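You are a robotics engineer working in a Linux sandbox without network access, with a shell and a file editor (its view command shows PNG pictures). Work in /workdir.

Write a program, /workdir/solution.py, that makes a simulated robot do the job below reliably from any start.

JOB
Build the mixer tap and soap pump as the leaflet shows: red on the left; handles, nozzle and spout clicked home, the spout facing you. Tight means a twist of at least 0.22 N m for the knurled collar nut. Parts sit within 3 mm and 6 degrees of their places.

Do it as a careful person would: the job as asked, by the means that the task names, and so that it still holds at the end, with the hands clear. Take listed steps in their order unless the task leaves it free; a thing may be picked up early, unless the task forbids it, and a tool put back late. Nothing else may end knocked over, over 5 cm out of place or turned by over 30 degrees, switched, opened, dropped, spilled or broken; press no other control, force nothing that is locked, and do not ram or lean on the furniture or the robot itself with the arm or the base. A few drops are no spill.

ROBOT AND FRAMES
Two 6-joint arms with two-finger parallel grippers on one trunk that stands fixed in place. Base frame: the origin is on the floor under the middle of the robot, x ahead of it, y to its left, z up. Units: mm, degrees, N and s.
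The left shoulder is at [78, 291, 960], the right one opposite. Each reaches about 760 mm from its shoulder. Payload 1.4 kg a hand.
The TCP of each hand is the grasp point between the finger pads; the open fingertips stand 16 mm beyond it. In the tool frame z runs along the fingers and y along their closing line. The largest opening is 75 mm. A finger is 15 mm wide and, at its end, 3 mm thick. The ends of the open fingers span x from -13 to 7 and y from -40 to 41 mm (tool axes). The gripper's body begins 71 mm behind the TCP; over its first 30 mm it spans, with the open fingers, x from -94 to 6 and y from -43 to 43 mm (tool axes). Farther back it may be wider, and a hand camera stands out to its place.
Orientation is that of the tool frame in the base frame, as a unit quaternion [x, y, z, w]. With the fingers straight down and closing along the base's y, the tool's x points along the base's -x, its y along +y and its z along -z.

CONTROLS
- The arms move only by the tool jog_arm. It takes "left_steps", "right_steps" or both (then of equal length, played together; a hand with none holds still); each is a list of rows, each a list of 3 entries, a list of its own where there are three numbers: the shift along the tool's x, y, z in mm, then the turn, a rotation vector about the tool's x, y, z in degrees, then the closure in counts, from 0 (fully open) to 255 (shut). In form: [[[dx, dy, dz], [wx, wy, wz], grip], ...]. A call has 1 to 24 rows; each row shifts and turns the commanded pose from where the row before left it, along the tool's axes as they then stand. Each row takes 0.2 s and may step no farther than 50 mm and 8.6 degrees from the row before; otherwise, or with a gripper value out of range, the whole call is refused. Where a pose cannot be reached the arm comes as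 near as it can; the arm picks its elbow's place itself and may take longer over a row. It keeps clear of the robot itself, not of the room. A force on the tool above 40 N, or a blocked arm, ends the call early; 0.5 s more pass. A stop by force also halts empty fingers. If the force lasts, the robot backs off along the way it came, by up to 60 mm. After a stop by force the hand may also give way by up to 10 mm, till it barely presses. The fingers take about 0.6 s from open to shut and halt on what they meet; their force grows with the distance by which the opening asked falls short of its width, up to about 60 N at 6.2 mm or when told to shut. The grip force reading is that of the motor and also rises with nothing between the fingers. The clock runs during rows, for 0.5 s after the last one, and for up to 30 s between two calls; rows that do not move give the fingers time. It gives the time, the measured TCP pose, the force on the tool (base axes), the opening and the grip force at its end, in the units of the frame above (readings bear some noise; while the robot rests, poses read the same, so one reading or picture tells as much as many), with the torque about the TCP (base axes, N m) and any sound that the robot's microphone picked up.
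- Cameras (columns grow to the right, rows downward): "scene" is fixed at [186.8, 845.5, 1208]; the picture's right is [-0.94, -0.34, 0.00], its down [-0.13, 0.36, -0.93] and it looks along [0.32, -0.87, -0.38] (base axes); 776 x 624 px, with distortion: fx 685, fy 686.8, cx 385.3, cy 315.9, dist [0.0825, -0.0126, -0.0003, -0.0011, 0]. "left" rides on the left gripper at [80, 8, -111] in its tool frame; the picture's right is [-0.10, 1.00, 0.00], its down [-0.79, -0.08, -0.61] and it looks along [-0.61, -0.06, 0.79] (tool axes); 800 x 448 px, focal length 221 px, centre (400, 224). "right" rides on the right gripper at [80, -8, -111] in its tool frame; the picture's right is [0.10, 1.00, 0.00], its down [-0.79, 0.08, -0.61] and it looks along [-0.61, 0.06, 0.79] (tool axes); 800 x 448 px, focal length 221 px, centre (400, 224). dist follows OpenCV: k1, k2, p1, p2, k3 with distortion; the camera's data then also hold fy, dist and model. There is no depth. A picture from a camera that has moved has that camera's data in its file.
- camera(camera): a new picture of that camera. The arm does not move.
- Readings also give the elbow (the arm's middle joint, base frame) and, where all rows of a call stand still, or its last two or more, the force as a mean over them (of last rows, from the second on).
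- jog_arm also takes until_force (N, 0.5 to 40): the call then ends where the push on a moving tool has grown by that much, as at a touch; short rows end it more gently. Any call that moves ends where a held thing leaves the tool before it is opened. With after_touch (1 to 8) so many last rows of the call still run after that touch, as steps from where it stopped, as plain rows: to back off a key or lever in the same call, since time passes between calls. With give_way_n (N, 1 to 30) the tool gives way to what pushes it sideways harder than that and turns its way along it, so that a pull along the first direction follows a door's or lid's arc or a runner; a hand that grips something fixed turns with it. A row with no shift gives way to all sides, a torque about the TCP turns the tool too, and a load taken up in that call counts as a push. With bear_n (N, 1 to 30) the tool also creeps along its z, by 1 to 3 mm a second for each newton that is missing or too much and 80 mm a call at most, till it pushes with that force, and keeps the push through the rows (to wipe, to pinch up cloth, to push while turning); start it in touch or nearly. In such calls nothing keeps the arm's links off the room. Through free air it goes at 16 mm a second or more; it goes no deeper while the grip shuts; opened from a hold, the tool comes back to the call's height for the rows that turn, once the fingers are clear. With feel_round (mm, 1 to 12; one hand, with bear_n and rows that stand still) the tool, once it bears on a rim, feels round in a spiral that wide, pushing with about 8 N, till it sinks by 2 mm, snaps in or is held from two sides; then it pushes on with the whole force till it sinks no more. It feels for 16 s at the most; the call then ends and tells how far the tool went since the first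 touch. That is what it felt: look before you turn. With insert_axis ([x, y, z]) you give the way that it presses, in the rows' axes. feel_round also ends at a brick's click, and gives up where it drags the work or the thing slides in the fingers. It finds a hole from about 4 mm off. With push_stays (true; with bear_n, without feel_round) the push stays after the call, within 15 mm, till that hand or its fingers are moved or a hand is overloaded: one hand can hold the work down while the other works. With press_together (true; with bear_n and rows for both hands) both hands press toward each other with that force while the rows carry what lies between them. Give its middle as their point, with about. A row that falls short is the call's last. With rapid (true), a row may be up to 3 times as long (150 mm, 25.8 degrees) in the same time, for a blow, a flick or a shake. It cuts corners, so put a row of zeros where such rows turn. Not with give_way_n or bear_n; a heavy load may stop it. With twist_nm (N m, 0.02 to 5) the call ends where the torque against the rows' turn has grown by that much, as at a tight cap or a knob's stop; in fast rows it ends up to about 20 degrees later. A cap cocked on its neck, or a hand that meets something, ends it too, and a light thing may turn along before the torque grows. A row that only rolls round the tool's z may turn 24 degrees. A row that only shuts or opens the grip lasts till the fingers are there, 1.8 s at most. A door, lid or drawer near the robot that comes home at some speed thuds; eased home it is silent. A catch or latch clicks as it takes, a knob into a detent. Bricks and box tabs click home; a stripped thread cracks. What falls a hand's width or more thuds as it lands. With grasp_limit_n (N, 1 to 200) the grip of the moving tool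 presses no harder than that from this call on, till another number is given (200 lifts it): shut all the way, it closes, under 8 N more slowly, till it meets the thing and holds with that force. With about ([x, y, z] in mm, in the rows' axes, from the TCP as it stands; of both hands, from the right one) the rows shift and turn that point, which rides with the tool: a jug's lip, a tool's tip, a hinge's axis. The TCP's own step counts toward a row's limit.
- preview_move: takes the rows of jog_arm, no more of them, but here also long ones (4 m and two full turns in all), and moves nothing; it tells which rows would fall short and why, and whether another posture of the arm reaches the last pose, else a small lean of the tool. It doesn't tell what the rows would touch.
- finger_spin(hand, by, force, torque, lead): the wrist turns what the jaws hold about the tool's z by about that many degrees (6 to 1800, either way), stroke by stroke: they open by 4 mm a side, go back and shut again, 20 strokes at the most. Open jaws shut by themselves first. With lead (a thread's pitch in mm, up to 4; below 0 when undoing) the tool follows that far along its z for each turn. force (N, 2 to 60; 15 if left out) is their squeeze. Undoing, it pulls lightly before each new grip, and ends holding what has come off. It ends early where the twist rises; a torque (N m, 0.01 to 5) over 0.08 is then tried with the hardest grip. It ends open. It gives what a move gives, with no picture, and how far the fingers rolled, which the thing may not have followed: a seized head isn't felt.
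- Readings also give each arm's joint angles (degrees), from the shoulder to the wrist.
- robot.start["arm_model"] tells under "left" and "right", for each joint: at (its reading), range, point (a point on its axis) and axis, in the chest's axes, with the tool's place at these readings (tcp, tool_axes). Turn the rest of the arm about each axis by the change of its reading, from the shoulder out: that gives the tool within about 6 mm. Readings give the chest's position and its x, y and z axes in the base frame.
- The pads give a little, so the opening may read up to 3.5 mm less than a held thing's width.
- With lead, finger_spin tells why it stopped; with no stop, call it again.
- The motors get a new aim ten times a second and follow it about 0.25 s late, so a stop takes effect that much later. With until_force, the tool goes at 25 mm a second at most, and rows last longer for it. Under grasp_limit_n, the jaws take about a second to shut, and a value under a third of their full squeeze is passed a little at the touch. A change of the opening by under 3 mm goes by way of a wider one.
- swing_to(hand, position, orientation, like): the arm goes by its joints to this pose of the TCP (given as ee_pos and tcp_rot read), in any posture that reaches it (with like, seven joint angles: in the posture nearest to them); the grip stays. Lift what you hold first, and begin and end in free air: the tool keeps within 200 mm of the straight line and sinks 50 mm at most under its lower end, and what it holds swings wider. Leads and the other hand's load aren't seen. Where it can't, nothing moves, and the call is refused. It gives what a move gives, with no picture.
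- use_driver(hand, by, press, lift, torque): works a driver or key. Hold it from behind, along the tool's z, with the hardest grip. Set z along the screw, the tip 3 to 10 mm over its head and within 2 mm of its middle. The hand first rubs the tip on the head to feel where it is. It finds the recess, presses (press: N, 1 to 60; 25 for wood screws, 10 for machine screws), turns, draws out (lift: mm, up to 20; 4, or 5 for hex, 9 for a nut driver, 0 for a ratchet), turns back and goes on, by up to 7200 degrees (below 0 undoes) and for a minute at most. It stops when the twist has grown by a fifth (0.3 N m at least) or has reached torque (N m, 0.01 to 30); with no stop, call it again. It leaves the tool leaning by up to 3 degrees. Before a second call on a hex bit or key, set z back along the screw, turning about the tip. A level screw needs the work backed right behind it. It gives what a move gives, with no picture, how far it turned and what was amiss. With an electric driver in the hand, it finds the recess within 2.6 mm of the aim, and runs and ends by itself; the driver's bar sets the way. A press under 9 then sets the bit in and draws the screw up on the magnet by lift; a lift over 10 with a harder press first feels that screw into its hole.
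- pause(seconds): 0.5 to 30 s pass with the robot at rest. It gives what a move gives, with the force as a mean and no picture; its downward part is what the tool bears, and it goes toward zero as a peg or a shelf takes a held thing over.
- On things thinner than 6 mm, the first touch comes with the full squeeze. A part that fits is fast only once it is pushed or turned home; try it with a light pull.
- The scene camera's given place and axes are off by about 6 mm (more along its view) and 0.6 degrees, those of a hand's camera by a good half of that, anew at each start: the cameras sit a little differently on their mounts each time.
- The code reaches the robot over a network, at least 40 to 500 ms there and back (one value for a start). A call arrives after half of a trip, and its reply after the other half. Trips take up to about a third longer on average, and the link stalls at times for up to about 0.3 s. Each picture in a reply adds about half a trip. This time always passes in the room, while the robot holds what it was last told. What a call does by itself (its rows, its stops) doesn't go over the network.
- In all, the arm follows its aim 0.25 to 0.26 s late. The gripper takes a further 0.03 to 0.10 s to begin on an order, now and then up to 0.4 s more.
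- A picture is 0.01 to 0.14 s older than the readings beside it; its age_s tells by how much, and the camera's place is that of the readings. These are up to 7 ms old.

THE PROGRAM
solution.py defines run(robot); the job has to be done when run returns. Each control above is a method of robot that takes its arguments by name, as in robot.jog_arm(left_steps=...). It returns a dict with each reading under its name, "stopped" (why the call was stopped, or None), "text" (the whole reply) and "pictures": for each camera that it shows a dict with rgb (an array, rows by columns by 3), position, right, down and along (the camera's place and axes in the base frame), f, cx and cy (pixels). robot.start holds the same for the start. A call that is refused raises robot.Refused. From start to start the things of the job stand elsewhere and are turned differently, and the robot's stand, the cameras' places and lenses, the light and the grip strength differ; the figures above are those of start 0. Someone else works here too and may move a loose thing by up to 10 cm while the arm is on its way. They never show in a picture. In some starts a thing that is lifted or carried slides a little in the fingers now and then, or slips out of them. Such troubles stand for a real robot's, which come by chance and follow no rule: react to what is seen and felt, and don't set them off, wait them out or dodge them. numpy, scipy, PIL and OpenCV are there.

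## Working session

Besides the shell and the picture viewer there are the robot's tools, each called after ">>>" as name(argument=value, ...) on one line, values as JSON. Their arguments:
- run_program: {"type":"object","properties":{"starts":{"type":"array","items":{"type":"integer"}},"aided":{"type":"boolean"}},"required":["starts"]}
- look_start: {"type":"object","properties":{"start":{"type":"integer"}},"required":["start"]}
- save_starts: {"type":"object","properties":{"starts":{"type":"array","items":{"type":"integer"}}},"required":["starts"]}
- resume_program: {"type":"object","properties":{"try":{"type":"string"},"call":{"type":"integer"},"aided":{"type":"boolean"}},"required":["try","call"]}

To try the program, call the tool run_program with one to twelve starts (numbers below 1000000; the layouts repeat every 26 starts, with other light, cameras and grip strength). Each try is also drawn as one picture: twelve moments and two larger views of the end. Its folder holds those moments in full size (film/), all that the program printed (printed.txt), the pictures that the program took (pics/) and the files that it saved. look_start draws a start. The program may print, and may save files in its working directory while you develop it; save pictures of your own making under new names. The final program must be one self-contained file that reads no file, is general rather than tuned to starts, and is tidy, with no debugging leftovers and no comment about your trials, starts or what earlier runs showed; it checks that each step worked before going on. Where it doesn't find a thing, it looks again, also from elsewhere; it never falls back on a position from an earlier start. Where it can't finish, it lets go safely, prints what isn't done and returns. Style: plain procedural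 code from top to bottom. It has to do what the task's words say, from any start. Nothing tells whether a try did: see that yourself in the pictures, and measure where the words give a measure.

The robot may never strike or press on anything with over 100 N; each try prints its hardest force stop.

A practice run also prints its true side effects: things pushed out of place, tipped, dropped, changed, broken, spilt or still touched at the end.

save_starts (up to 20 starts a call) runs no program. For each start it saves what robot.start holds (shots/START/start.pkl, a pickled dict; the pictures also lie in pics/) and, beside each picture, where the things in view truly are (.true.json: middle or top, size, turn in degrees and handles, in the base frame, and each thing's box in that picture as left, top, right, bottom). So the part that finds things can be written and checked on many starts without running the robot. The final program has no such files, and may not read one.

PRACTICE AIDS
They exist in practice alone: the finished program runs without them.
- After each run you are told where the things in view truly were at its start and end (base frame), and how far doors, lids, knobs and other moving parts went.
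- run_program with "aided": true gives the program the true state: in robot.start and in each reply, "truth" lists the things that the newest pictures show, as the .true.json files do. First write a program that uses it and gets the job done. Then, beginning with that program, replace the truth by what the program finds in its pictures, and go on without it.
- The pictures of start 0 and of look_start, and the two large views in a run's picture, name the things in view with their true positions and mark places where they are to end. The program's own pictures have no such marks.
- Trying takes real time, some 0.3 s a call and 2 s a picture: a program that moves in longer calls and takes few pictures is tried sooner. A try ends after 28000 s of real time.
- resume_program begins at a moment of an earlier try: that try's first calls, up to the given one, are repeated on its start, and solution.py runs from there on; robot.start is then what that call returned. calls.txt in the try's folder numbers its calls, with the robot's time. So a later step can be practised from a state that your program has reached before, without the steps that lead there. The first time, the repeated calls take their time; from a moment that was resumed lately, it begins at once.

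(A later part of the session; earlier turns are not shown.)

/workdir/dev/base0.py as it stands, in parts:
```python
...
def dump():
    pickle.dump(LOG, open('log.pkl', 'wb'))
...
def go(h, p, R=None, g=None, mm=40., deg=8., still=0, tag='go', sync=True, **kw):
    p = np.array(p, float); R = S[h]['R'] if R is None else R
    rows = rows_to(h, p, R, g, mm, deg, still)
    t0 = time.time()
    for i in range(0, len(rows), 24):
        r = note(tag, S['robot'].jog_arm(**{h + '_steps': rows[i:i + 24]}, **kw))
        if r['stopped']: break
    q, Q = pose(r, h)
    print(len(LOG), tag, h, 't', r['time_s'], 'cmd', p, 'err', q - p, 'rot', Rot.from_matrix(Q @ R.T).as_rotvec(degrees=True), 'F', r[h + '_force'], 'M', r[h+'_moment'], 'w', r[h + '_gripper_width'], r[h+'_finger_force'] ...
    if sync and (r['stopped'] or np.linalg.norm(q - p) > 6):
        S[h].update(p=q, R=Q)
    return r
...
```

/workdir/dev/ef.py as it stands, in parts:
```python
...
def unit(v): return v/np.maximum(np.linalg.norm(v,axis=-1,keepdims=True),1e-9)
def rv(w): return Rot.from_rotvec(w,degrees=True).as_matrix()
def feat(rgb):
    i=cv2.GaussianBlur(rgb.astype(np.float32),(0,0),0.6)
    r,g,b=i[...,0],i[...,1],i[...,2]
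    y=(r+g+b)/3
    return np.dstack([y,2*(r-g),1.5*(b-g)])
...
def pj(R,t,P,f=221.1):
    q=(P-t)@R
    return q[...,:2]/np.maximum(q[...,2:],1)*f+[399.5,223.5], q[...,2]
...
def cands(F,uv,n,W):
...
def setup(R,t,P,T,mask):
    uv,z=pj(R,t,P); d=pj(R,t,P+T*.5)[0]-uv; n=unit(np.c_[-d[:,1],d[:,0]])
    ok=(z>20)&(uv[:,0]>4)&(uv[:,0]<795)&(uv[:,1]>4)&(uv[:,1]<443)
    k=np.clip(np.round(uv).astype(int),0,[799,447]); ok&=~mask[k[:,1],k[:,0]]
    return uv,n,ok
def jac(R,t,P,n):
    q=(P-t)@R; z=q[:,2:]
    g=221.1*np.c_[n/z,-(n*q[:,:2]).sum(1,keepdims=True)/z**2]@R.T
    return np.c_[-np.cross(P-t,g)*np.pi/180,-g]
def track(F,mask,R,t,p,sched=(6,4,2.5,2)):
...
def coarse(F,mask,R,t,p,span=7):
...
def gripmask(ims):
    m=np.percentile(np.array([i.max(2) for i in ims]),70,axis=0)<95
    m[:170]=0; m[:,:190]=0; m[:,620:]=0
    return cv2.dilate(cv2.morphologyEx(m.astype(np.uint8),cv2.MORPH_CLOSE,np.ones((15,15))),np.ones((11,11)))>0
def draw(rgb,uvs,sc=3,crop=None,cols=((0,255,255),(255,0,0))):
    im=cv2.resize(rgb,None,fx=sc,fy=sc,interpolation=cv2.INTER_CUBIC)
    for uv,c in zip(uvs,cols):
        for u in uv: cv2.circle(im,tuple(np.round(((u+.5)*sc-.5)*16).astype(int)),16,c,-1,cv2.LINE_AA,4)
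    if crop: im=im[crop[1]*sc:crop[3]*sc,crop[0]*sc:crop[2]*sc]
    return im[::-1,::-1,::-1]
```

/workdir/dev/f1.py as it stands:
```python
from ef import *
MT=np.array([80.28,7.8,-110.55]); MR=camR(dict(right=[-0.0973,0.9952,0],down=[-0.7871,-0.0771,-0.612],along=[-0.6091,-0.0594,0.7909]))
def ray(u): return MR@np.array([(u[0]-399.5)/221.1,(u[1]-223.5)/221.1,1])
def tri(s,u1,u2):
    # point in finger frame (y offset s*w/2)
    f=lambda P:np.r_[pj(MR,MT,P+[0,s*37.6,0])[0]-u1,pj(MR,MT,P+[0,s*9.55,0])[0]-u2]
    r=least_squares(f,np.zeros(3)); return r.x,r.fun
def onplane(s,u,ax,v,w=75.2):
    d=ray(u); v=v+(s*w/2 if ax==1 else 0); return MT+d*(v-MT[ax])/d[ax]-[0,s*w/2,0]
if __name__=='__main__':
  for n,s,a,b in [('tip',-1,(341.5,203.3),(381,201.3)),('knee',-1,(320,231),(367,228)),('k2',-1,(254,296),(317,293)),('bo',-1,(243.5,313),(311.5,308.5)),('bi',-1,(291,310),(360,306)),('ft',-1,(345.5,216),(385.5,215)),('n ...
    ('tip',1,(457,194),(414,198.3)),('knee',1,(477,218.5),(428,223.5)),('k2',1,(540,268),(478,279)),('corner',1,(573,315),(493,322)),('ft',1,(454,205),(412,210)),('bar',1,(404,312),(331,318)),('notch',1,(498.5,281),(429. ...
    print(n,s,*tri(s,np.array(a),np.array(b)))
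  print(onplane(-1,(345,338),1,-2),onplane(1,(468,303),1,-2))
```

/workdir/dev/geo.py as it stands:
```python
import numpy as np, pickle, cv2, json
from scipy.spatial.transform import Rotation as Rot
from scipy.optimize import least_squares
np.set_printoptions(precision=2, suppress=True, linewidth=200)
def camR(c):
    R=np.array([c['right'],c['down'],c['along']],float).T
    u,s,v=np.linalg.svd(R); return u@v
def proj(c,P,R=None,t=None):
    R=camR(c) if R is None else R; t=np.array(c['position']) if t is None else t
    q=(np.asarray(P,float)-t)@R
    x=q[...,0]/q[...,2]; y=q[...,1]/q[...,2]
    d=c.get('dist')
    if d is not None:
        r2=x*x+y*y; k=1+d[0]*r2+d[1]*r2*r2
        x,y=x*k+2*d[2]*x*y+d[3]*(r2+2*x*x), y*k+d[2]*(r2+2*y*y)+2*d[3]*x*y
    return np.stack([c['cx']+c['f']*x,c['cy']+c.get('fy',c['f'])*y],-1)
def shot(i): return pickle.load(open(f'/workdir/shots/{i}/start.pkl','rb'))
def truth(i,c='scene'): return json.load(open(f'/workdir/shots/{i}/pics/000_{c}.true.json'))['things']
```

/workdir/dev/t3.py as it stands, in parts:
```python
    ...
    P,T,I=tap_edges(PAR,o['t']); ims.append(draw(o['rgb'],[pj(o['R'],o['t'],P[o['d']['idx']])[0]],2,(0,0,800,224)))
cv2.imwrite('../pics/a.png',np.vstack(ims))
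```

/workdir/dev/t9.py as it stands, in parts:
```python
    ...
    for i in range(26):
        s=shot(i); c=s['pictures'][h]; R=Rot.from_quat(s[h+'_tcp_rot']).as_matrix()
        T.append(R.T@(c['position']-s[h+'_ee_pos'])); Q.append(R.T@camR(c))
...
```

```bash
cd /workdir/dev; cat > f2.py <<'E'
from f1 import *
import glob
V={'At':(-1,(341.5,203.3),(0,2.)),}
# name: side, pixel at w=75.2 (start 1 left), plane (axis,value)
D=dict(At1=(-1,(340,204),0,2.5),At2=(-1,(342.5,203.3),0,2.5),Ak=(-1,(320,231),0,2.5),Ak2=(-1,(254,296),0,3),Abo=(-1,(243.5,313),0,4),Abi=(-1,(291,310),0,4),An=(-1,(300.5,293),0,3.5),
 Af1=(-1,(345.5,218),1,-1),Af2=(-1,(345.2,300),1,-2),Ao=(-1,(293,366),1,-25),Ai=(-1,(309,337),1,-5.75),
 Bt1=(1,(458.5,194.6),0,2.5),Bt2=(1,(455.8,194.2),0,2.5),Bk=(1,(477,218.5),0,2.5),Bk2=(1,(536,264.5),0,1),Bk3=(1,(546,275),0,0),Bc=(1,(572,314),0,1),Bo=(1,(541,364),1,24.6),
 Bf1=(1,(454.5,210),1,-1.5),Bf2=(1,(467.3,300),1,0),Bb1=(1,(416,308.2),0,3.2),Bb2=(1,(462,304.6),0,3.2),Be1=(1,(404.2,315),0,3.2),Be2=(1,(405,337),1,-35.6))
N=list(D); side=np.array([D[n][0] for n in N]); X0=np.array([onplane(D[n][0],D[n][1],D[n][2],D[n][3]) for n in N])
SEG=[('At1','At2',1,0),('At1','Ak',10,0),('Ak','Ak2',24,0),('Ak2','Abo',6,0),('Abo','Abi',12,0),('At2','An',20,10),('Af1','Af2',20,15),('Abo','Ao',14,60),('Abi','Ai',8,60),
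 ('Bt1','Bt2',1,0),('Bt1','Bk',10,0),('Bk','Bk2',22,0),('Bk3','Bc',12,50),('Bc','Bo',14,60),('Bf1','Bf2',20,15),('Bb1','Bb2',12,50),('Be1','Be2',6,50)]
def pts(X,w):
    W=X+np.c_[0*side,side*w/2,0*side]; A=[];T=[];I=[]
    for k,(a,b,n,wm) in enumerate(SEG):
        if w<wm: continue
        s=(np.arange(n)+1)/(n+1); M=np.zeros((n,len(N))); M[:,N.index(a)]=1-s; M[:,N.index(b)]=s; A.append(M); T.append(np.tile(unit(W[N.index(b)]-W[N.index(a)]),(n,1))); I+=[k]*n
    A=np.vstack(A); return A@W,np.vstack(T),A,np.array(I)
def get(rgb,h): return feat(rgb if h=='left' else np.ascontiguousarray(rgb[:,::-1]))
data=[]
for st in(1,9,25):
    L=pickle.load(open(f'../runs/006_start{st}/log.pkl','rb'))
    for i,l in enumerate(L):
        if l['tag']=='fing':
            h=list(l['pictures'])[0]; data.append(((st,h),L[i-1][h+'_gripper_width'],get(l['pictures'][h]['rgb'],h)))
nomask=np.zeros((448,800),bool)
def init_mount(Fs,X):
    best=None
    G=[]
    for w,F in Fs:
        g=cv2.GaussianBlur(F,(0,0),1.); gx,gy=cv2.Sobel(g,-1,1,0)/8,cv2.Sobel(g,-1,0,1)/8
        tot=(gx**2+gy**2).sum(2)
        M=np.array([cv2.GaussianBlur((((gx*np.cos(a)+gy*np.sin(a))**2).sum(2)-.5*tot)/(tot+9),(0,0),1.5) for a in np.arange(8)*np.pi/8])
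        P,T,A,I=pts(X,w); uv,n,ok=setup(MR,MT,P,T,nomask); b=np.round(np.arctan2(n[:,1],n[:,0])/np.pi*8).astype(int)%8
        G.append((M,P,b))
    g=np.arange(-12,12.1,1.); d=np.stack(np.meshgrid(g,g,g),-1).reshape(-1,3); s=0
    for M,P,b in G:
        q=(P-MT-d[:,None])@MR; u=np.clip(np.round(q[...,:2]/q[...,2:]*221.1+[399.5,223.5]).astype(int),0,[799,447]); s=s+M[b,u[...,1],u[...,0]].mean(1)
    return MT+d[s.argmax()]
if __name__=='__main__':
    keys=sorted({d[0] for d in data}); X=X0.copy()
    Mo={k:[MR.copy(),init_mount([(w,F) for kk,w,F in data if kk==k and w>70][:1],X)] for k in keys}
    print({k:v[1]-MT for k,v in Mo.items()})
    nv=3*len(N)
    for W in(4,4,3,3,2.5,2,2,2,2):
        rows=[]
        for k,w,F in data:
            R,t=Mo[k]; P,T,A,I=pts(X,w); uv,n,ok=setup(R,t,P,T,nomask); off,wt=cands(F,uv,n,W); J=jac(R,t,P,n)
            JJ=np.zeros((len(P),nv+6*len(keys))); JJ[:,:nv]=(A[:,:,None]*-J[:,None,3:]).reshape(len(P),-1); j=nv+6*keys.index(k); JJ[:,j:j+6]=J
            rows.append((JJ,off,wt,I))
        J=np.vstack([r[0] for r in rows]); off=np.vstack([r[1] for r in rows]); wt=np.vstack([r[2] for r in rows]); I=np.concatenate([r[3] for r in rows])
        x=np.zeros(J.shape[1]); pw=np.r_[np.full(nv,1/3**2),np.tile([1/.35**2]*3+[1/3.5**2]*3,len(keys))]*.3
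        cur=np.r_[(X-X0).ravel(),np.concatenate([np.r_[Rot.from_matrix(Mo[k][0]@MR.T).as_rotvec(degrees=True),Mo[k][1]-MT] for k in keys])]
        for sg in np.geomspace(W/2,max(.5,W/5),6):
            r=off-(J@x)[:,None]; kk=wt*np.exp(-.5*(r/sg)**2); kk/=kk.sum(1,keepdims=True)+.15; a=kk.sum(1)
            x=x+np.linalg.solve((J*a[:,None]).T@J+np.diag(pw),J.T@(kk*r).sum(1)-pw*(cur+x))
        X+=x[:nv].reshape(-1,3)
        for i,k in enumerate(keys): d=x[nv+6*i:nv+6*i+6]; Mo[k]=[rv(d[:3])@Mo[k][0],Mo[k][1]+d[3:]]
        print(W,a.mean(),np.sqrt((kk*r*r).sum()/kk.sum()))
    for k,s in enumerate(SEG): print(s,a[I==k].mean().round(2),np.sqrt((kk*r*r)[I==k].sum()/kk[I==k].sum()).round(2))
    for n,x in zip(N,X): print(n,x)
    for k in keys: print(k,Rot.from_matrix(Mo[k][0]@MR.T).as_rotvec(degrees=True),Mo[k][1]-MT)
    pickle.dump((X,Mo),open('fing.pkl','wb'))
    ims=[]
    for i in(0,2,14+7,14+9,28,31):
        k,w,F=data[i]; im=np.clip(255*(F[...,0]/255)**.5,0,255).astype(np.uint8); ims.append(draw(np.dstack([im]*3),[pj(*Mo[k],pts(X,w)[0])[0]],2,(200,170,620,400)))
    cv2.imwrite('../pics/a.png',np.vstack([np.hstack(ims[i:i+2]) for i in(0,2,4)]))
E
python3 f2.py
```

```text
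{(1, 'left'): array([0., 0., 0.]), (1, 'right'): array([ 1., -3., -7.]), (9, 'left'): array([-1., -2., -1.]), (9, 'right'): array([ 0., -5., -6.]), (25, 'left'): array([ 1.,  0., -9.]), (25, 'right'): array([-6., -1.,  9.])}
4 0.8108979517380375 0.5008163846897153
4 0.8122984160719334 0.49620108581665723
3 0.7882163331690608 0.4138728081511774
3 0.7900018579048602 0.4053081356090451
2.5 0.7712747248225726 0.35211334942111167
2 0.7733257756458782 0.328434319441419
2 0.7734641746108345 0.32138227433785643
2 0.7725441017468807 0.3205100436231122
2 0.7731164727048302 0.3197804600670522
('At1', 'At2', 1, 0) 0.83 0.26
('At1', 'Ak', 10, 0) 0.78 0.41
('Ak', 'Ak2', 24, 0) 0.76 0.4
('Ak2', 'Abo', 6, 0) 0.68 0.4
('Abo', 'Abi', 12, 0) 0.77 0.2
('At2', 'An', 20, 10) 0.76 0.22
('Af1', 'Af2', 20, 15) 0.77 0.35
('Abo', 'Ao', 14, 60) 0.79 0.3
('Abi', 'Ai', 8, 60) 0.81 0.26
('Bt1', 'Bt2', 1, 0) 0.8 0.25
('Bt1', 'Bk', 10, 0) 0.75 0.43
('Bk', 'Bk2', 22, 0) 0.75 0.29
('Bk3', 'Bc', 12, 50) 0.82 0.21
('Bc', 'Bo', 14, 60) 0.83 0.17
('Bf1', 'Bf2', 20, 15) 0.81 0.28
('Bb1', 'Bb2', 12, 50) 0.82 0.22
('Be1', 'Be2', 6, 50) 0.83 0.26
At1 [ 4.97 -2.81 13.9 ]
At2 [ 4.2   0.   14.22]
Ak [  6.12  -6.84 -14.17]
Ak2 [  5.23 -24.67 -54.5 ]
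Abo [  3.25 -25.88 -61.06]
Abi [  3.35  -5.3  -61.15]
An [  4.07  -3.93 -54.06]
Af1 [-8.65 -0.73 15.32]
Af2 [-45.31  -2.68 -25.08]
Ao [-47.66 -24.38 -62.06]
Ai [-18.02  -5.73 -61.04]
Bt1 [ 3.82  1.49 15.9 ]
Bt2 [ 2.71  0.01 16.71]
Bk [  4.01   6.39 -11.68]
Bk2 [  2.28  22.05 -45.09]
Bk3 [  1.82  23.7  -49.97]
Bc [  0.66  24.56 -67.81]
Bo [-40.29  24.45 -67.55]
Bf1 [-9.54 -1.27 14.56]
Bf2 [-47.9    0.74 -27.93]
Bb1 [  3.94 -31.04 -62.85]
Bb2 [  4.1  -13.68 -62.93]
Be1 [  0.92 -35.7  -67.2 ]
Be2 [  2.98 -35.3  -72.52]
(1, 'left') [-0.05  0.12  0.29] [-0.26  0.57  0.74]
(1, 'right') [ 0.3  -0.59  0.5 ] [ 2.02 -1.95 -4.57]
(9, 'left') [0.27 0.12 0.44] [-1.59 -0.85  0.12]
(9, 'right') [0.27 0.08 0.71] [-0.18 -3.09 -5.01]
(25, 'left') [ 0.15 -0.19  0.35] [ 0.82  0.6  -6.95]
(25, 'right') [-0.01  0.19  0.15] [-6.26 -1.1   9.94]
```

View /workdir/pics/a.png

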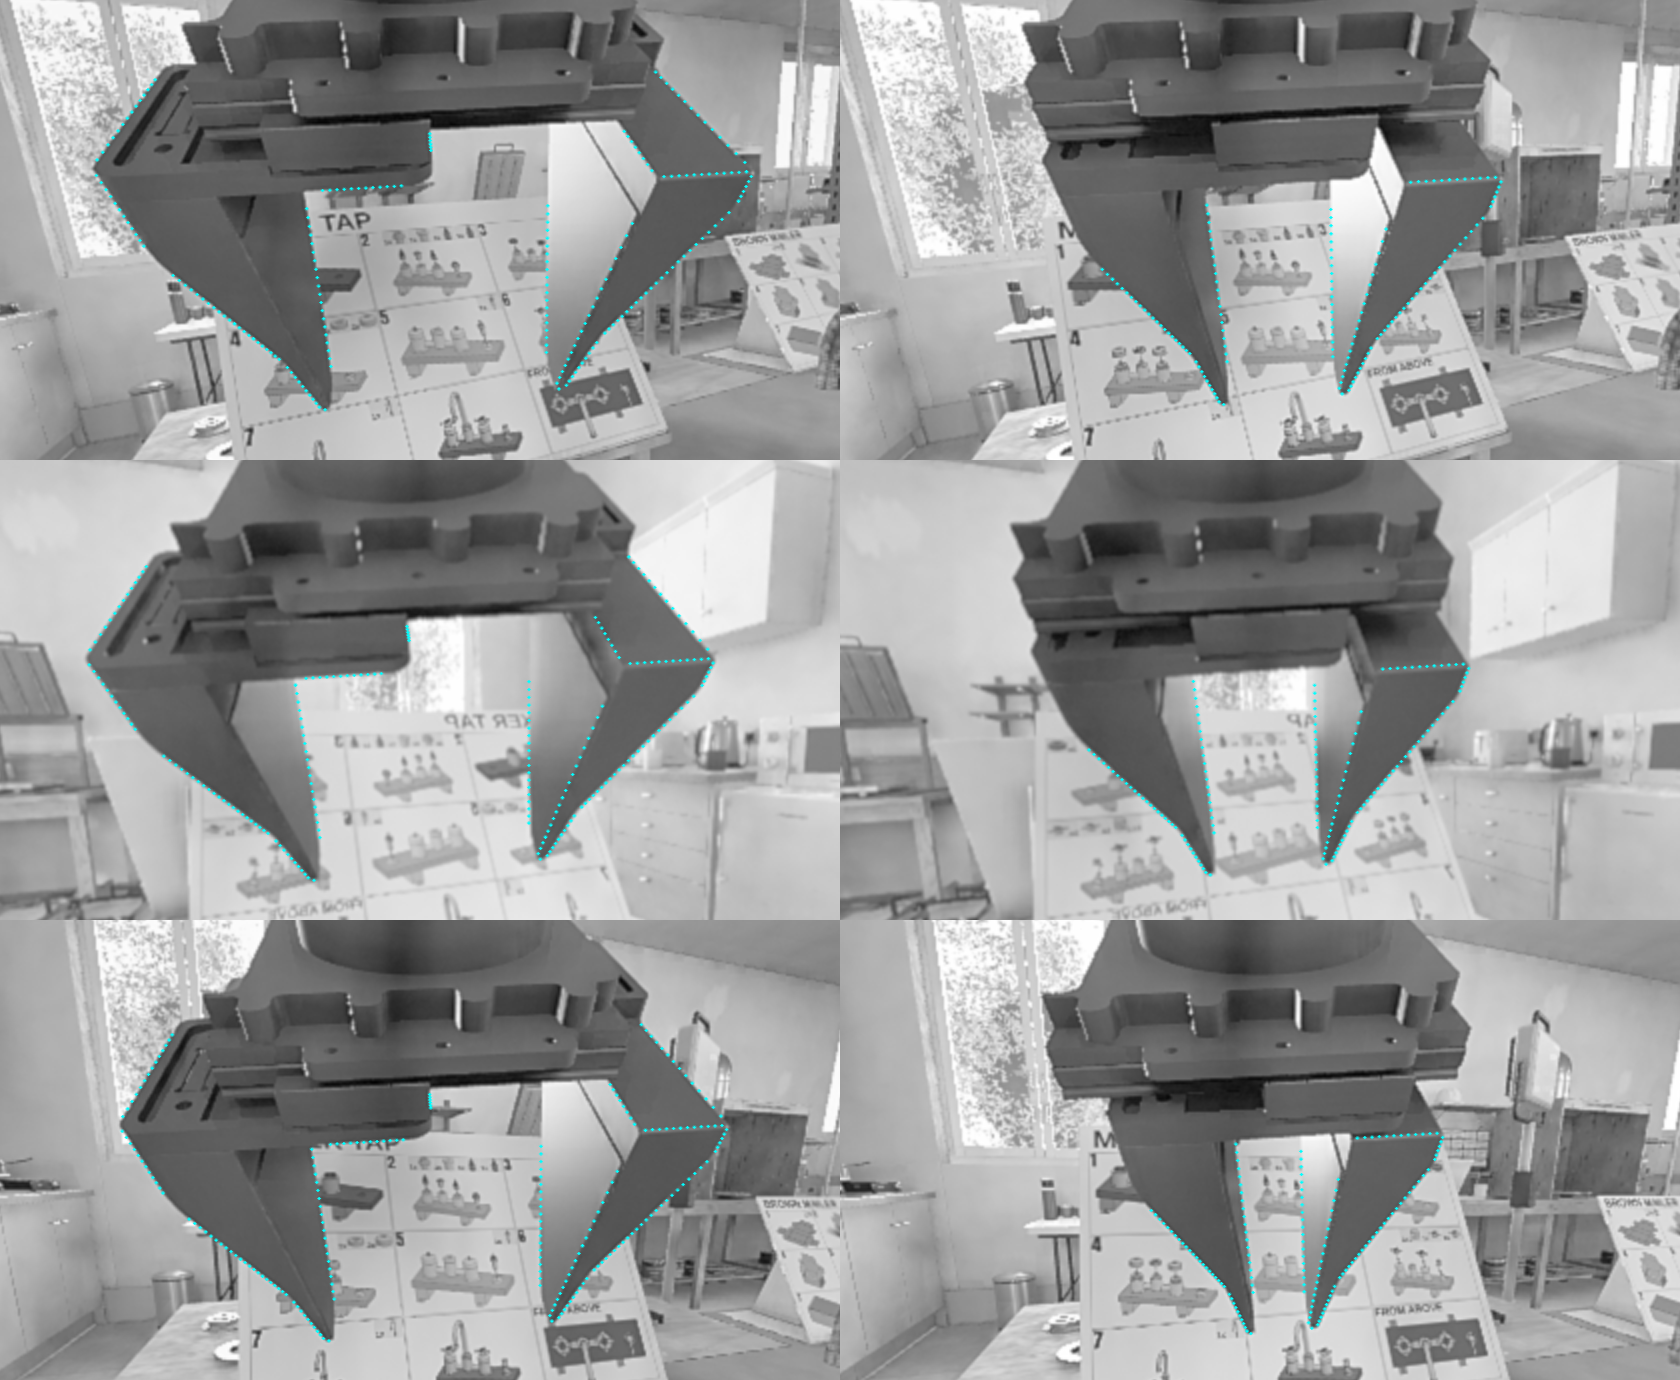

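```bash
cd /workdir/dev; python3 - <<'E'
s=open('f2.py').read()
s=s.replace("            x=x+np.linalg.solve((J*a[:,None]).T@J+np.diag(pw),J.T@(kk*r).sum(1)-pw*(cur+x))",
"""            C=[]
            for a_,b_ in(('At1','Bt1'),('At2','Bt2'),('Ak','Bk'),('Af1','Bf1')):
                for ax,sg_ in enumerate((1,-1,1)):
                    c=np.zeros(len(x)); c[3*N.index(a_)+ax]=1; c[3*N.index(b_)+ax]=-sg_; C.append(c*10)
            C=np.array(C); e=C[:,:nv]@X.ravel()+C@x
            x=x+np.linalg.solve((J*a[:,None]).T@J+np.diag(pw)+C.T@C,J.T@(kk*r).sum(1)-pw*(cur+x)-C.T@e)""")
open('f2.py','w').write(s)
E
python3 f2.py | tail -31; cat > f3.py <<'E'
from f2 import *
X,Mo=pickle.load(open('fing.pkl','rb'))
def mount(Fs):
    R,t=MR.copy(),init_mount(Fs[:1],X); pw=np.array([1/.35**2]*3+[1/3.5**2]*3)*.3
    for W in(4,3,2,2):
        cur=np.r_[Rot.from_matrix(R@MR.T).as_rotvec(degrees=True),t-MT]; rows=[]
        for w,F in Fs:
            P,T,A,I=pts(X,w); uv,n,ok=setup(R,t,P,T,nomask); rows.append((jac(R,t,P,n),*cands(F,uv,n,W)))
        J,off,wt=[np.vstack(a) for a in zip(*rows)]; x=np.zeros(6)
        for sg in np.geomspace(W/2,max(.5,W/5),6):
            r=off-(J@x)[:,None]; kk=wt*np.exp(-.5*(r/sg)**2); kk/=kk.sum(1,keepdims=True)+.15; a=kk.sum(1)
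            x=x+np.linalg.solve((J*a[:,None]).T@J+np.diag(pw),J.T@(kk*r).sum(1)-pw*(cur+x))
        R,t=rv(x[:3])@R,t+x[3:]
    return R,t,a.mean()
if __name__=='__main__':
  o=[]
  for st in range(26):
    s=shot(st)
    for h in('left','right'):
        R,t,a=mount([(75.1,get(s['pictures'][h]['rgb'],h))]); o.append(np.r_[Rot.from_matrix(R@MR.T).as_rotvec(degrees=True),t-MT,a])
        if (st,h) in Mo:
            R2,t2=Mo[st,h]; print(st,h,o[-1],'tcp in cam diff',(-t)@R-(-t2)@R2)
  o=np.array(o); print(o.mean(0),o.std(0),o.min(0),o.max(0))
E
python3 f3.py
```

```text
('Be1', 'Be2', 6, 50) 0.83 0.26
At1 [ 4.27 -2.24 14.74]
At2 [ 3.64  0.68 15.17]
Ak [  5.14  -6.61 -13.17]
Ak2 [  4.38 -24.62 -53.93]
Abo [  2.47 -25.76 -60.56]
Abi [  3.03  -4.9  -60.97]
An [  3.52  -3.69 -54.08]
Af1 [-8.82  0.26 15.04]
Af2 [-45.98  -1.87 -24.41]
Ao [-47.63 -23.62 -61.71]
Ai [-18.01  -5.41 -60.61]
Bt1 [ 4.29  2.27 14.75]
Bt2 [ 3.65 -0.68 15.18]
Bk [  5.16   6.67 -13.15]
Bk2 [  3.    22.06 -45.16]
Bk3 [  2.61  23.87 -50.05]
Bc [  1.27  24.76 -68.26]
Bo [-40.29  25.19 -67.86]
Bf1 [-8.83 -0.35 15.05]
Bf2 [-47.53   1.63 -28.26]
Bb1 [  3.86 -31.04 -62.84]
Bb2 [  4.11 -13.68 -62.99]
Be1 [  0.79 -35.38 -67.24]
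Be2 [  2.87 -35.02 -72.54]
(1, 'left') [-0.39  0.1  -0.18] [-0.21 -0.02  0.72]
(1, 'right') [-0.04 -0.58  0.04] [ 2.03 -2.55 -4.63]
(9, 'left') [-0.06  0.12 -0.03] [-1.58 -1.41  0.08]
(9, 'right') [-0.06  0.09  0.25] [-0.19 -3.68 -5.07]
(25, 'left') [-0.18 -0.19 -0.12] [ 0.84 -0.01 -7.  ]
(25, 'right') [-0.35  0.18 -0.3 ] [-6.25 -1.55  9.91]
1 left [-0.34  0.38 -0.23 -0.5  -0.05  0.32  0.76] tcp in cam diff [0.09 0.19 0.16]
1 right [-0.01 -0.47  0.2   1.78 -2.19 -4.74  0.7 ] tcp in cam diff [-0.08  0.02 -0.03]
9 left [-0.01  0.25 -0.23 -1.77 -1.73 -0.11  0.8 ] tcp in cam diff [0.15 0.01 0.02]
9 right [-0.03  0.02  0.53 -0.14 -3.04 -4.97  0.71] tcp in cam diff [-0.2  -0.03 -0.03]
25 left [-0.1   0.05 -0.08  0.66  0.18 -7.44  0.77] tcp in cam diff [0.06 0.19 0.28]
25 right [-0.28  0.43 -0.28 -6.48 -1.34  9.47  0.69] tcp in cam diff [-0.03  0.09  0.24]
[-0.08  0.19 -0.01 -3.66 -0.39  1.54  0.75] [0.21 0.24 0.21 3.57 1.87 3.61 0.03] [ -0.48  -0.47  -0.39 -12.14  -5.35  -7.44   0.67] [0.46 0.78 0.53 3.67 4.21 9.47 0.82]
```

```bash
cd /workdir/dev; cat > s1.py <<'E'
from ef import *
p=pickle.load(open('par.pkl','rb')); print(p)
O=np.array([540,15,796.])
for st in(1,9):
    L=pickle.load(open(f'../runs/006_start{st}/log.pkl','rb'))
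    idx=[i for i,l in enumerate(L) if l['tag']=='step']
    mask=gripmask([L[i]['pictures']['left']['rgb'] for i in idx[:3]]+[L[i]['pictures']['left']['rgb'] for i in(5,17,37)])
    R=None
    for i in idx:
        c=L[i]['pictures']['left']; F=feat(c['rgb']); R0,t0=camR(c),np.array(c['position'])-O
        if R is None: R,_=coarse(F,mask,R0,t0,p); t=t0; R,t,info=track(F,mask,R,t,p,(12,8,6,4,2.5,2)); first=None
        R,t,info=track(F,mask,R,t,p)
        Rt=Rot.from_quat(L[i-1]['left_tcp_rot']).as_matrix(); m=(np.array(L[i-1]['left_ee_pos'])-O-t0)@R0
        if first is None: mm=m
        v=np.r_[L[i]['cmd']['left']['p'],t0+R0@mm,t+R@mm]
        if first is None: first=v
        d=v-first
        print(st,'cmd',d[:3],'read',d[3:6],'true',d[6:],'true-read',d[6:]-d[3:6],L[i-1]['left_force'],round(info['score'],2))
E
python3 s1.py | cut -c1-170 | awk 'NR<58 || NR%3==0'
```

```text
{'x0': -60, 'x1': 60, 'y0': -215, 'y1': 125, 'th': 25, 'hy': -170, 'hr': 12.1, 'hx': 0, 'vy': 75, 'fr': 28.1, 'br': 24.5, 'bz': 50, 'nr': 16.2, 'nz': 62, 'ni': 12.2, 'cr'
1 cmd [0. 0. 0.] read [0. 0. 0.] true [0. 0. 0.] true-read [0. 0. 0.] [-1.0, 0.4, -0.8] 0.74
1 cmd [0. 0. 0.] read [-0.    0.   -0.01] true [-0.01  0.02 -0.03] true-read [-0.01  0.01 -0.03] [-0.1, 0.7, 0.0] 0.75
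1 cmd [ 0.  0. -1.] read [ 0.8   0.   -1.31] true [ 0.59 -0.34 -1.13] true-read [-0.21 -0.34  0.18] [-1.3, 0.5, -0.4] 0.75
1 cmd [ 0.  0. -2.] read [ 0.5   0.52 -2.12] true [ 0.27 -0.08 -2.22] true-read [-0.23 -0.6  -0.1 ] [2.5, -0.9, 0.0] 0.75
1 cmd [ 0.  0. -3.] read [ 0.79  0.82 -4.15] true [ 0.45  0.42 -4.35] true-read [-0.34 -0.4  -0.2 ] [1.7, -0.8, 0.3] 0.74
1 cmd [ 0.  0. -4.] read [ 0.66  0.7  -4.29] true [ 0.49  0.35 -4.43] true-read [-0.17 -0.34 -0.13] [0.2, 0.2, 0.5] 0.75
1 cmd [ 0.  0. -5.] read [ 1.6   1.04 -4.93] true [ 1.22  0.34 -4.76] true-read [-0.38 -0.7   0.18] [0.4, 0.0, 0.4] 0.74
1 cmd [ 0.  0. -6.] read [ 1.33  1.53 -6.56] true [ 0.88  0.77 -6.76] true-read [-0.45 -0.76 -0.2 ] [0.8, -0.3, 0.2] 0.75
1 cmd [ 0.  0. -7.] read [ 1.26  1.29 -7.34] true [ 1.01  0.72 -7.25] true-read [-0.25 -0.57  0.09] [1.7, -0.4, 0.4] 0.74
1 cmd [ 0.  0. -8.] read [ 1.08  1.41 -8.86] true [ 0.61  1.02 -8.94] true-read [-0.47 -0.39 -0.08] [2.5, -1.4, 0.1] 0.74
1 cmd [ 0.  0. -7.] read [ 1.57  0.48 -7.86] true [ 1.32  0.7  -7.84] true-read [-0.25  0.21  0.02] [-0.2, 0.0, -0.6] 0.73
1 cmd [ 0.  0. -6.] read [ 1.22  0.2  -7.49] true [ 1.12  0.79 -7.85] true-read [-0.11  0.58 -0.36] [0.3, 0.8, -0.6] 0.74
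1 cmd [ 0.  0. -5.] read [ 2.23 -0.5  -5.65] true [ 2.5   0.16 -5.56] true-read [0.27 0.66 0.09] [-1.3, 1.5, -0.3] 0.75
1 cmd [ 0.  0. -4.] read [ 2.88 -0.15 -4.81] true [ 2.89 -0.07 -4.49] true-read [0.01 0.08 0.32] [-0.9, -0.1, -0.7] 0.76
1 cmd [ 0.  0. -3.] read [ 2.66  0.08 -4.78] true [ 2.68  0.1  -4.85] true-read [ 0.01  0.03 -0.06] [-0.1, 0.7, -0.3] 0.75
1 cmd [ 0.  0. -2.] read [ 2.19 -0.35 -3.64] true [ 2.66  0.09 -3.97] true-read [ 0.47  0.43 -0.33] [-0.6, 0.0, -0.1] 0.76
1 cmd [ 0.5  0.  -2. ] read [ 2.52  0.47 -3.48] true [ 2.6   0.02 -4.04] true-read [ 0.08 -0.45 -0.57] [-0.6, -0.9, -0.9] 0.76
1 cmd [ 1.  0. -2.] read [ 2.98  0.6  -2.51] true [ 2.67  0.18 -2.84] true-read [-0.3  -0.42 -0.33] [-0.3, 0.2, -1.5] 0.75
1 cmd [ 1.5  0.  -2. ] read [ 3.93 -0.17 -2.68] true [ 3.99 -0.4  -2.64] true-read [ 0.06 -0.23  0.03] [-1.7, 1.0, -1.0] 0.75
1 cmd [ 2.  0. -2.] read [ 3.94 -0.17 -2.67] true [ 4.16 -0.4  -2.7 ] true-read [ 0.22 -0.23 -0.03] [-2.0, 0.5, 1.2] 0.76
1 cmd [ 2.5  0.  -2. ] read [ 4.73 -0.15 -2.91] true [ 4.4  -0.59 -2.63] true-read [-0.33 -0.44  0.28] [-0.9, -0.1, -0.3] 0.74
1 cmd [ 3.  0. -2.] read [ 5.21  0.18 -2.6 ] true [ 5.14 -0.39 -2.48] true-read [-0.07 -0.58  0.12] [-2.7, 1.3, -0.9] 0.75
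1 cmd [ 2.5  0.  -2. ] read [ 4.59  0.71 -3.65] true [ 4.27 -0.01 -3.98] true-read [-0.32 -0.71 -0.32] [0.5, -0.1, 0.1] 0.75
1 cmd [ 2.  0. -2.] read [ 3.99  0.76 -4.06] true [ 3.57  0.35 -4.61] true-read [-0.41 -0.41 -0.55] [0.5, -1.3, -0.2] 0.75
1 cmd [ 1.5  0.  -2. ] read [ 3.14  0.21 -3.92] true [ 3.16  0.59 -4.45] true-read [ 0.02  0.38 -0.53] [0.5, -1.2, 0.8] 0.75
1 cmd [ 1.  0. -2.] read [ 3.13  0.21 -3.93] true [ 3.17  0.63 -4.44] true-read [ 0.04  0.41 -0.51] [0.4, 0.2, -0.2] 0.75
1 cmd [ 0.5  0.  -2. ] read [ 1.32  1.11 -4.02] true [ 1.31  1.37 -4.47] true-read [-0.01  0.26 -0.44] [1.3, -0.9, 0.3] 0.75
1 cmd [ 0.  0. -2.] read [ 1.31  1.11 -4.03] true [ 1.3   1.42 -4.48] true-read [-0.02  0.32 -0.45] [0.9, 0.5, 0.9] 0.74
1 cmd [-0.5  0.  -2. ] read [ 0.69  0.14 -4.22] true [ 1.02  1.55 -4.67] true-read [ 0.33  1.41 -0.44] [1.6, -0.9, -0.1] 0.76
1 cmd [-1.  0. -2.] read [ 0.69  0.23 -4.23] true [ 0.99  1.58 -4.66] true-read [ 0.3   1.35 -0.43] [0.2, -0.4, -0.5] 0.75
1 cmd [-1.   0.5 -2. ] read [ 0.5   1.63 -4.18] true [ 0.53  1.69 -4.54] true-read [ 0.03  0.06 -0.36] [-0.5, -0.3, -0.2] 0.75
1 cmd [-1.  1. -2.] read [ 0.13  2.07 -4.17] true [ 0.2   1.99 -4.71] true-read [ 0.07 -0.08 -0.54] [0.3, -0.3, 0.5] 0.75
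1 cmd [-1.   1.5 -2. ] read [ 0.02  2.06 -4.17] true [ 0.14  2.03 -4.66] true-read [ 0.11 -0.04 -0.49] [0.2, -0.4, 0.2] 0.75
1 cmd [-1.  2. -2.] read [ 0.36  2.72 -4.26] true [ 0.18  2.25 -4.63] true-read [-0.18 -0.47 -0.37] [1.6, 0.5, -0.1] 0.76
1 cmd [-1.   2.5 -2. ] read [ 0.36  2.72 -4.26] true [ 0.13  2.32 -4.59] true-read [-0.23 -0.39 -0.33] [0.6, -0.6, -0.3] 0.75
1 cmd [-1.  3. -2.] read [ 0.33  3.8  -4.08] true [ 0.12  3.22 -4.49] true-read [-0.21 -0.59 -0.41] [0.9, -0.8, -0.2] 0.75
1 cmd [-1.   2.5 -2. ] read [ 0.33  3.9  -4.07] true [ 0.2   3.23 -4.46] true-read [-0.13 -0.68 -0.39] [1.1, -0.1, -0.6] 0.74
1 cmd [-1.  2. -2.] read [ 0.32  3.42 -3.91] true [ 0.28  3.37 -4.23] true-read [-0.04 -0.05 -0.32] [-0.2, -0.5, -0.3] 0.74
1 cmd [-1.   1.5 -2. ] read [ 0.22  1.81 -3.46] true [ 0.75  3.08 -3.65] true-read [ 0.53  1.26 -0.19] [-1.2, 0.3, 0.9] 0.75
1 cmd [-1.  1. -2.] read [ 0.23  1.81 -3.44] true [ 0.77  3.08 -3.62] true-read [ 0.55  1.27 -0.18] [-1.5, 0.6, -0.4] 0.73
1 cmd [-1.   0.5 -2. ] read [ 0.44  1.44 -3.11] true [ 1.12  2.85 -3.27] true-read [ 0.68  1.41 -0.16] [-1.5, 0.7, -0.6] 0.74
1 cmd [-1.  0. -2.] read [ 1.22  1.   -2.75] true [ 1.87  2.54 -2.73] true-read [0.65 1.54 0.02] [-0.9, 0.5, -1.0] 0.75
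1 cmd [-1.  -0.5 -2. ] read [ 1.32 -0.17 -1.92] true [ 1.99  1.63 -1.84] true-read [0.66 1.8  0.08] [-1.4, 0.6, 0.6] 0.74
1 cmd [-1. -1. -2.] read [ 1.08 -0.65 -1.93] true [ 1.75  0.9  -1.92] true-read [0.67 1.55 0.01] [-0.6, 0.9, 0.1] 0.75
1 cmd [-1. -1. -6.] read [ 0.16 -0.78 -6.12] true [ 0.98  0.84 -6.15] true-read [ 0.82  1.63 -0.03] [-0.8, 0.9, -0.5] 0.75
1 cmd [ -1.  -1. -10.] read [ -0.06  -0.25 -10.72] true [  0.19   1.01 -10.55] true-read [0.25 1.26 0.17] [0.5, -0.2, -0.3] 0.74
1 cmd [ -1.  -1. -14.] read [ -0.12  -0.21 -14.72] true [  0.38   0.92 -14.5 ] true-read [0.5  1.13 0.22] [-2.1, 0.7, 0.1] 0.76
1 cmd [ -1.  -1. -18.] read [  0.73  -0.73 -17.96] true [  1.09   0.56 -18.17] true-read [ 0.36  1.29 -0.21] [0.4, 0.7, 1.2] 0.74
1 cmd [ -1.  -1. -22.] read [  0.7   -0.44 -22.65] true [  1.13   0.57 -22.74] true-read [ 0.42  1.02 -0.09] [1.8, -0.6, 0.9] 0.76
9 cmd [0. 0. 0.] read [0. 0. 0.] true [0. 0. 0.] true-read [0. 0. 0.] [-1.1, 0.4, 0.0] 0.72
9 cmd [0. 0. 0.] read [0.1 0.  0. ] true [ 0.03 -0.04 -0.07] true-read [-0.07 -0.04 -0.07] [-0.2, 0.6, 0.2] 0.7
9 cmd [ 0.  0. -1.] read [-0.62 -0.71 -0.55] true [ 0.13 -0.11 -0.9 ] true-read [ 0.76  0.6  -0.35] [0.7, -0.6, 0.2] 0.69
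9 cmd [ 0.  0. -2.] read [-0.81 -0.79 -1.97] true [-0.49  0.15 -2.18] true-read [ 0.32  0.94 -0.21] [0.3, -1.0, 0.8] 0.69
9 cmd [ 0.  0. -3.] read [-0.25 -0.52 -3.1 ] true [ 0.22 -0.13 -2.82] true-read [0.47 0.39 0.28] [-0.1, 1.4, 0.4] 0.71
9 cmd [ 0.  0. -4.] read [-0.49 -1.17 -3.71] true [-0.11 -0.04 -3.74] true-read [ 0.38  1.13 -0.03] [0.0, 0.2, -0.6] 0.71
9 cmd [ 0.  0. -5.] read [-0.73 -1.05 -4.84] true [-0.22  0.08 -4.99] true-read [ 0.51  1.13 -0.15] [-0.2, -0.7, 0.3] 0.7
9 cmd [ 0.  0. -8.] read [-1.22 -0.54 -8.81] true [-1.02  0.43 -8.9 ] true-read [ 0.2   0.98 -0.09] [-0.6, -1.2, 1.0] 0.69
9 cmd [ 0.  0. -5.] read [ 0.18 -1.63 -5.93] true [ 0.76 -0.33 -6.16] true-read [ 0.58  1.3  -0.22] [-0.7, 0.1, -0.1] 0.69
9 cmd [ 0.  0. -2.] read [ 0.24 -1.23 -3.87] true [ 0.53 -0.15 -4.33] true-read [ 0.29  1.09 -0.47] [-0.3, 0.4, -0.8] 0.7
9 cmd [ 1.5  0.  -2. ] read [ 1.57 -0.91 -2.24] true [ 1.79 -0.7  -2.25] true-read [ 0.22  0.21 -0.01] [-1.0, 0.4, 0.1] 0.7
9 cmd [ 3.  0. -2.] read [ 3.35 -1.67 -1.92] true [ 3.65 -1.4  -2.18] true-read [ 0.3   0.27 -0.27] [-0.8, 0.9, -0.2] 0.7
9 cmd [ 1.5  0.  -2. ] read [ 2.98 -1.69 -2.26] true [ 3.21 -1.16 -2.48] true-read [ 0.23  0.54 -0.22] [0.7, -0.8, 0.7] 0.71
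9 cmd [ 0.  0. -2.] read [-0.65 -1.37 -3.54] true [-0.19  0.25 -4.32] true-read [ 0.46  1.63 -0.79] [1.5, -0.7, -0.6] 0.69
9 cmd [-1.   0.5 -2. ] read [-1.36 -0.68 -4.25] true [-0.99  0.62 -4.75] true-read [ 0.37  1.3  -0.5 ] [0.7, -1.0, 0.1] 0.72
9 cmd [-1.  2. -2.] read [-1.95  0.54 -4.37] true [-1.71  0.91 -4.81] true-read [ 0.24  0.37 -0.44] [0.0, -0.8, -0.2] 0.71
9 cmd [-1.   2.5 -2. ] read [-1.73  2.02 -3.16] true [-1.81  2.62 -3.47] true-read [-0.09  0.6  -0.31] [-0.1, 0.5, -0.4] 0.69
9 cmd [-1.  1. -2.] read [-0.86  0.45 -2.33] true [ 0.02  2.09 -2.31] true-read [0.88 1.64 0.02] [-1.8, 0.7, -0.2] 0.7
9 cmd [-1.  -0.5 -2. ] read [-0.58 -1.9  -1.76] true [ 0.6   0.34 -2.24] true-read [ 1.18  2.24 -0.48] [0.6, -0.1, 0.2] 0.68
9 cmd [ -1.  -1. -10.] read [-1.19 -1.33 -9.67] true [-0.69  0.51 -9.43] true-read [0.5  1.84 0.24] [-0.3, 0.0, 0.1] 0.7
9 cmd [ -1.  -1. -22.] read [ -1.36  -1.59 -21.65] true [ -1.09   0.22 -21.86] true-read [ 0.27  1.81 -0.22] [-0.6, 0.7, 0.8] 0.72
```

```bash
cd /workdir/dev; cat > l1.py <<'E'
from geo import *
from collections import defaultdict
A={}
for i in range(26):
    d={}
    for c in('scene','left','right'):
        for t in truth(i,c):
            k=(t['name'],tuple(t.get('middle') or t.get('top')))
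            d[k]=t
    A[i]=d
print(list(A[0].values())[0])
short={'red tap cartridge':'rc','blue tap cartridge':'bc','knurled collar nut':'n','valve shroud':'s','red cross handle':'rh','blue cross handle':'bh','spout bush':'bu','spout trim ring':'tr','soap nozzle':'nz','soap pump':'pu','soap pump flange':'fl','swivel spout':'sp'}
for i in range(26):
    print(i,' '.join(f"{short[k[0]]}({k[1][0]:.0f},{k[1][1]:.0f},{t.get('turn',0):.0f})" for k,t in sorted(A[i].items()) if k[0] in short))
oth=defaultdict(set)
for i in range(26):
    for k,t in A[i].items():
        if k[0] not in short: oth[k[0]].add((k[1],tuple(t.get('size',())),t.get('turn')))
for k,v in oth.items(): print(k,len(v),list(v)[:4])
E
python3 l1.py
```

```text
Traceback (most recent call last):
  File "/workdir/dev/l1.py", line 8, in <module>
    k=(t['name'],tuple(t.get('middle') or t.get('top')))
                 ~~~~~^^^^^^^^^^^^^^^^^^^^^^^^^^^^^^^^^
TypeError: 'NoneType' object is not iterable
```

```bash
cd /workdir/dev; python3 -c "
from geo import *
for t in truth(0)[:3]+truth(0)[-4:]: print(t)"
```

```text
{'name': 'red tap cartridge', 'centre': [468.0, 380.0, 755.0], 'size': [24.0, 24.0, 51.0], 'yaw': -70.0, 'tilt': 0, 'foot_top_z': [730.0, 781.0], 'box': [256, 530, 282, 584]}
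{'name': 'valve shroud', 'centre': [600.0, 255.0, 742.0], 'size': [49.0, 49.0, 25.0], 'yaw': -60.0, 'tilt': 0, 'foot_top_z': [730.0, 755.0], 'box': [200, 450, 244, 488]}
{'name': 'blue tap cartridge', 'centre': [424.0, 201.0, 755.0], 'size': [24.0, 24.0, 51.0], 'yaw': -74.0, 'tilt': 0, 'foot_top_z': [730.0, 781.0], 'box': [368, 441, 388, 486]}
{'name': 'knurled collar nut', 'centre': [392.0, 103.0, 737.0], 'size': [42.0, 42.0, 14.0], 'yaw': -87.0, 'tilt': 0, 'foot_top_z': [730.0, 744.0], 'box': [411, 425, 444, 452]}
{'name': 'blue cross handle', 'centre': [646.0, 99.0, 744.0], 'size': [66.0, 66.0, 28.0], 'yaw': -62.0, 'tilt': 0, 'foot_top_z': [730.0, 757.0], 'box': [230, 383, 269, 412]}
{'name': 'swivel spout', 'centre': [559.0, -313.0, 842.0], 'size': [25.0, 134.0, 216.0], 'yaw': 50.0, 'tilt': 2, 'foot_top_z': [731.0, 952.0], 'box': [385, 200, 429, 304]}
{'name': 'soap nozzle', 'centre': [489.0, -408.0, 742.0], 'size': [25.0, 68.0, 24.0], 'yaw': 82.0, 'tilt': 0, 'foot_top_z': [730.0, 754.0], 'box': [439, 291, 471, 297]}
```

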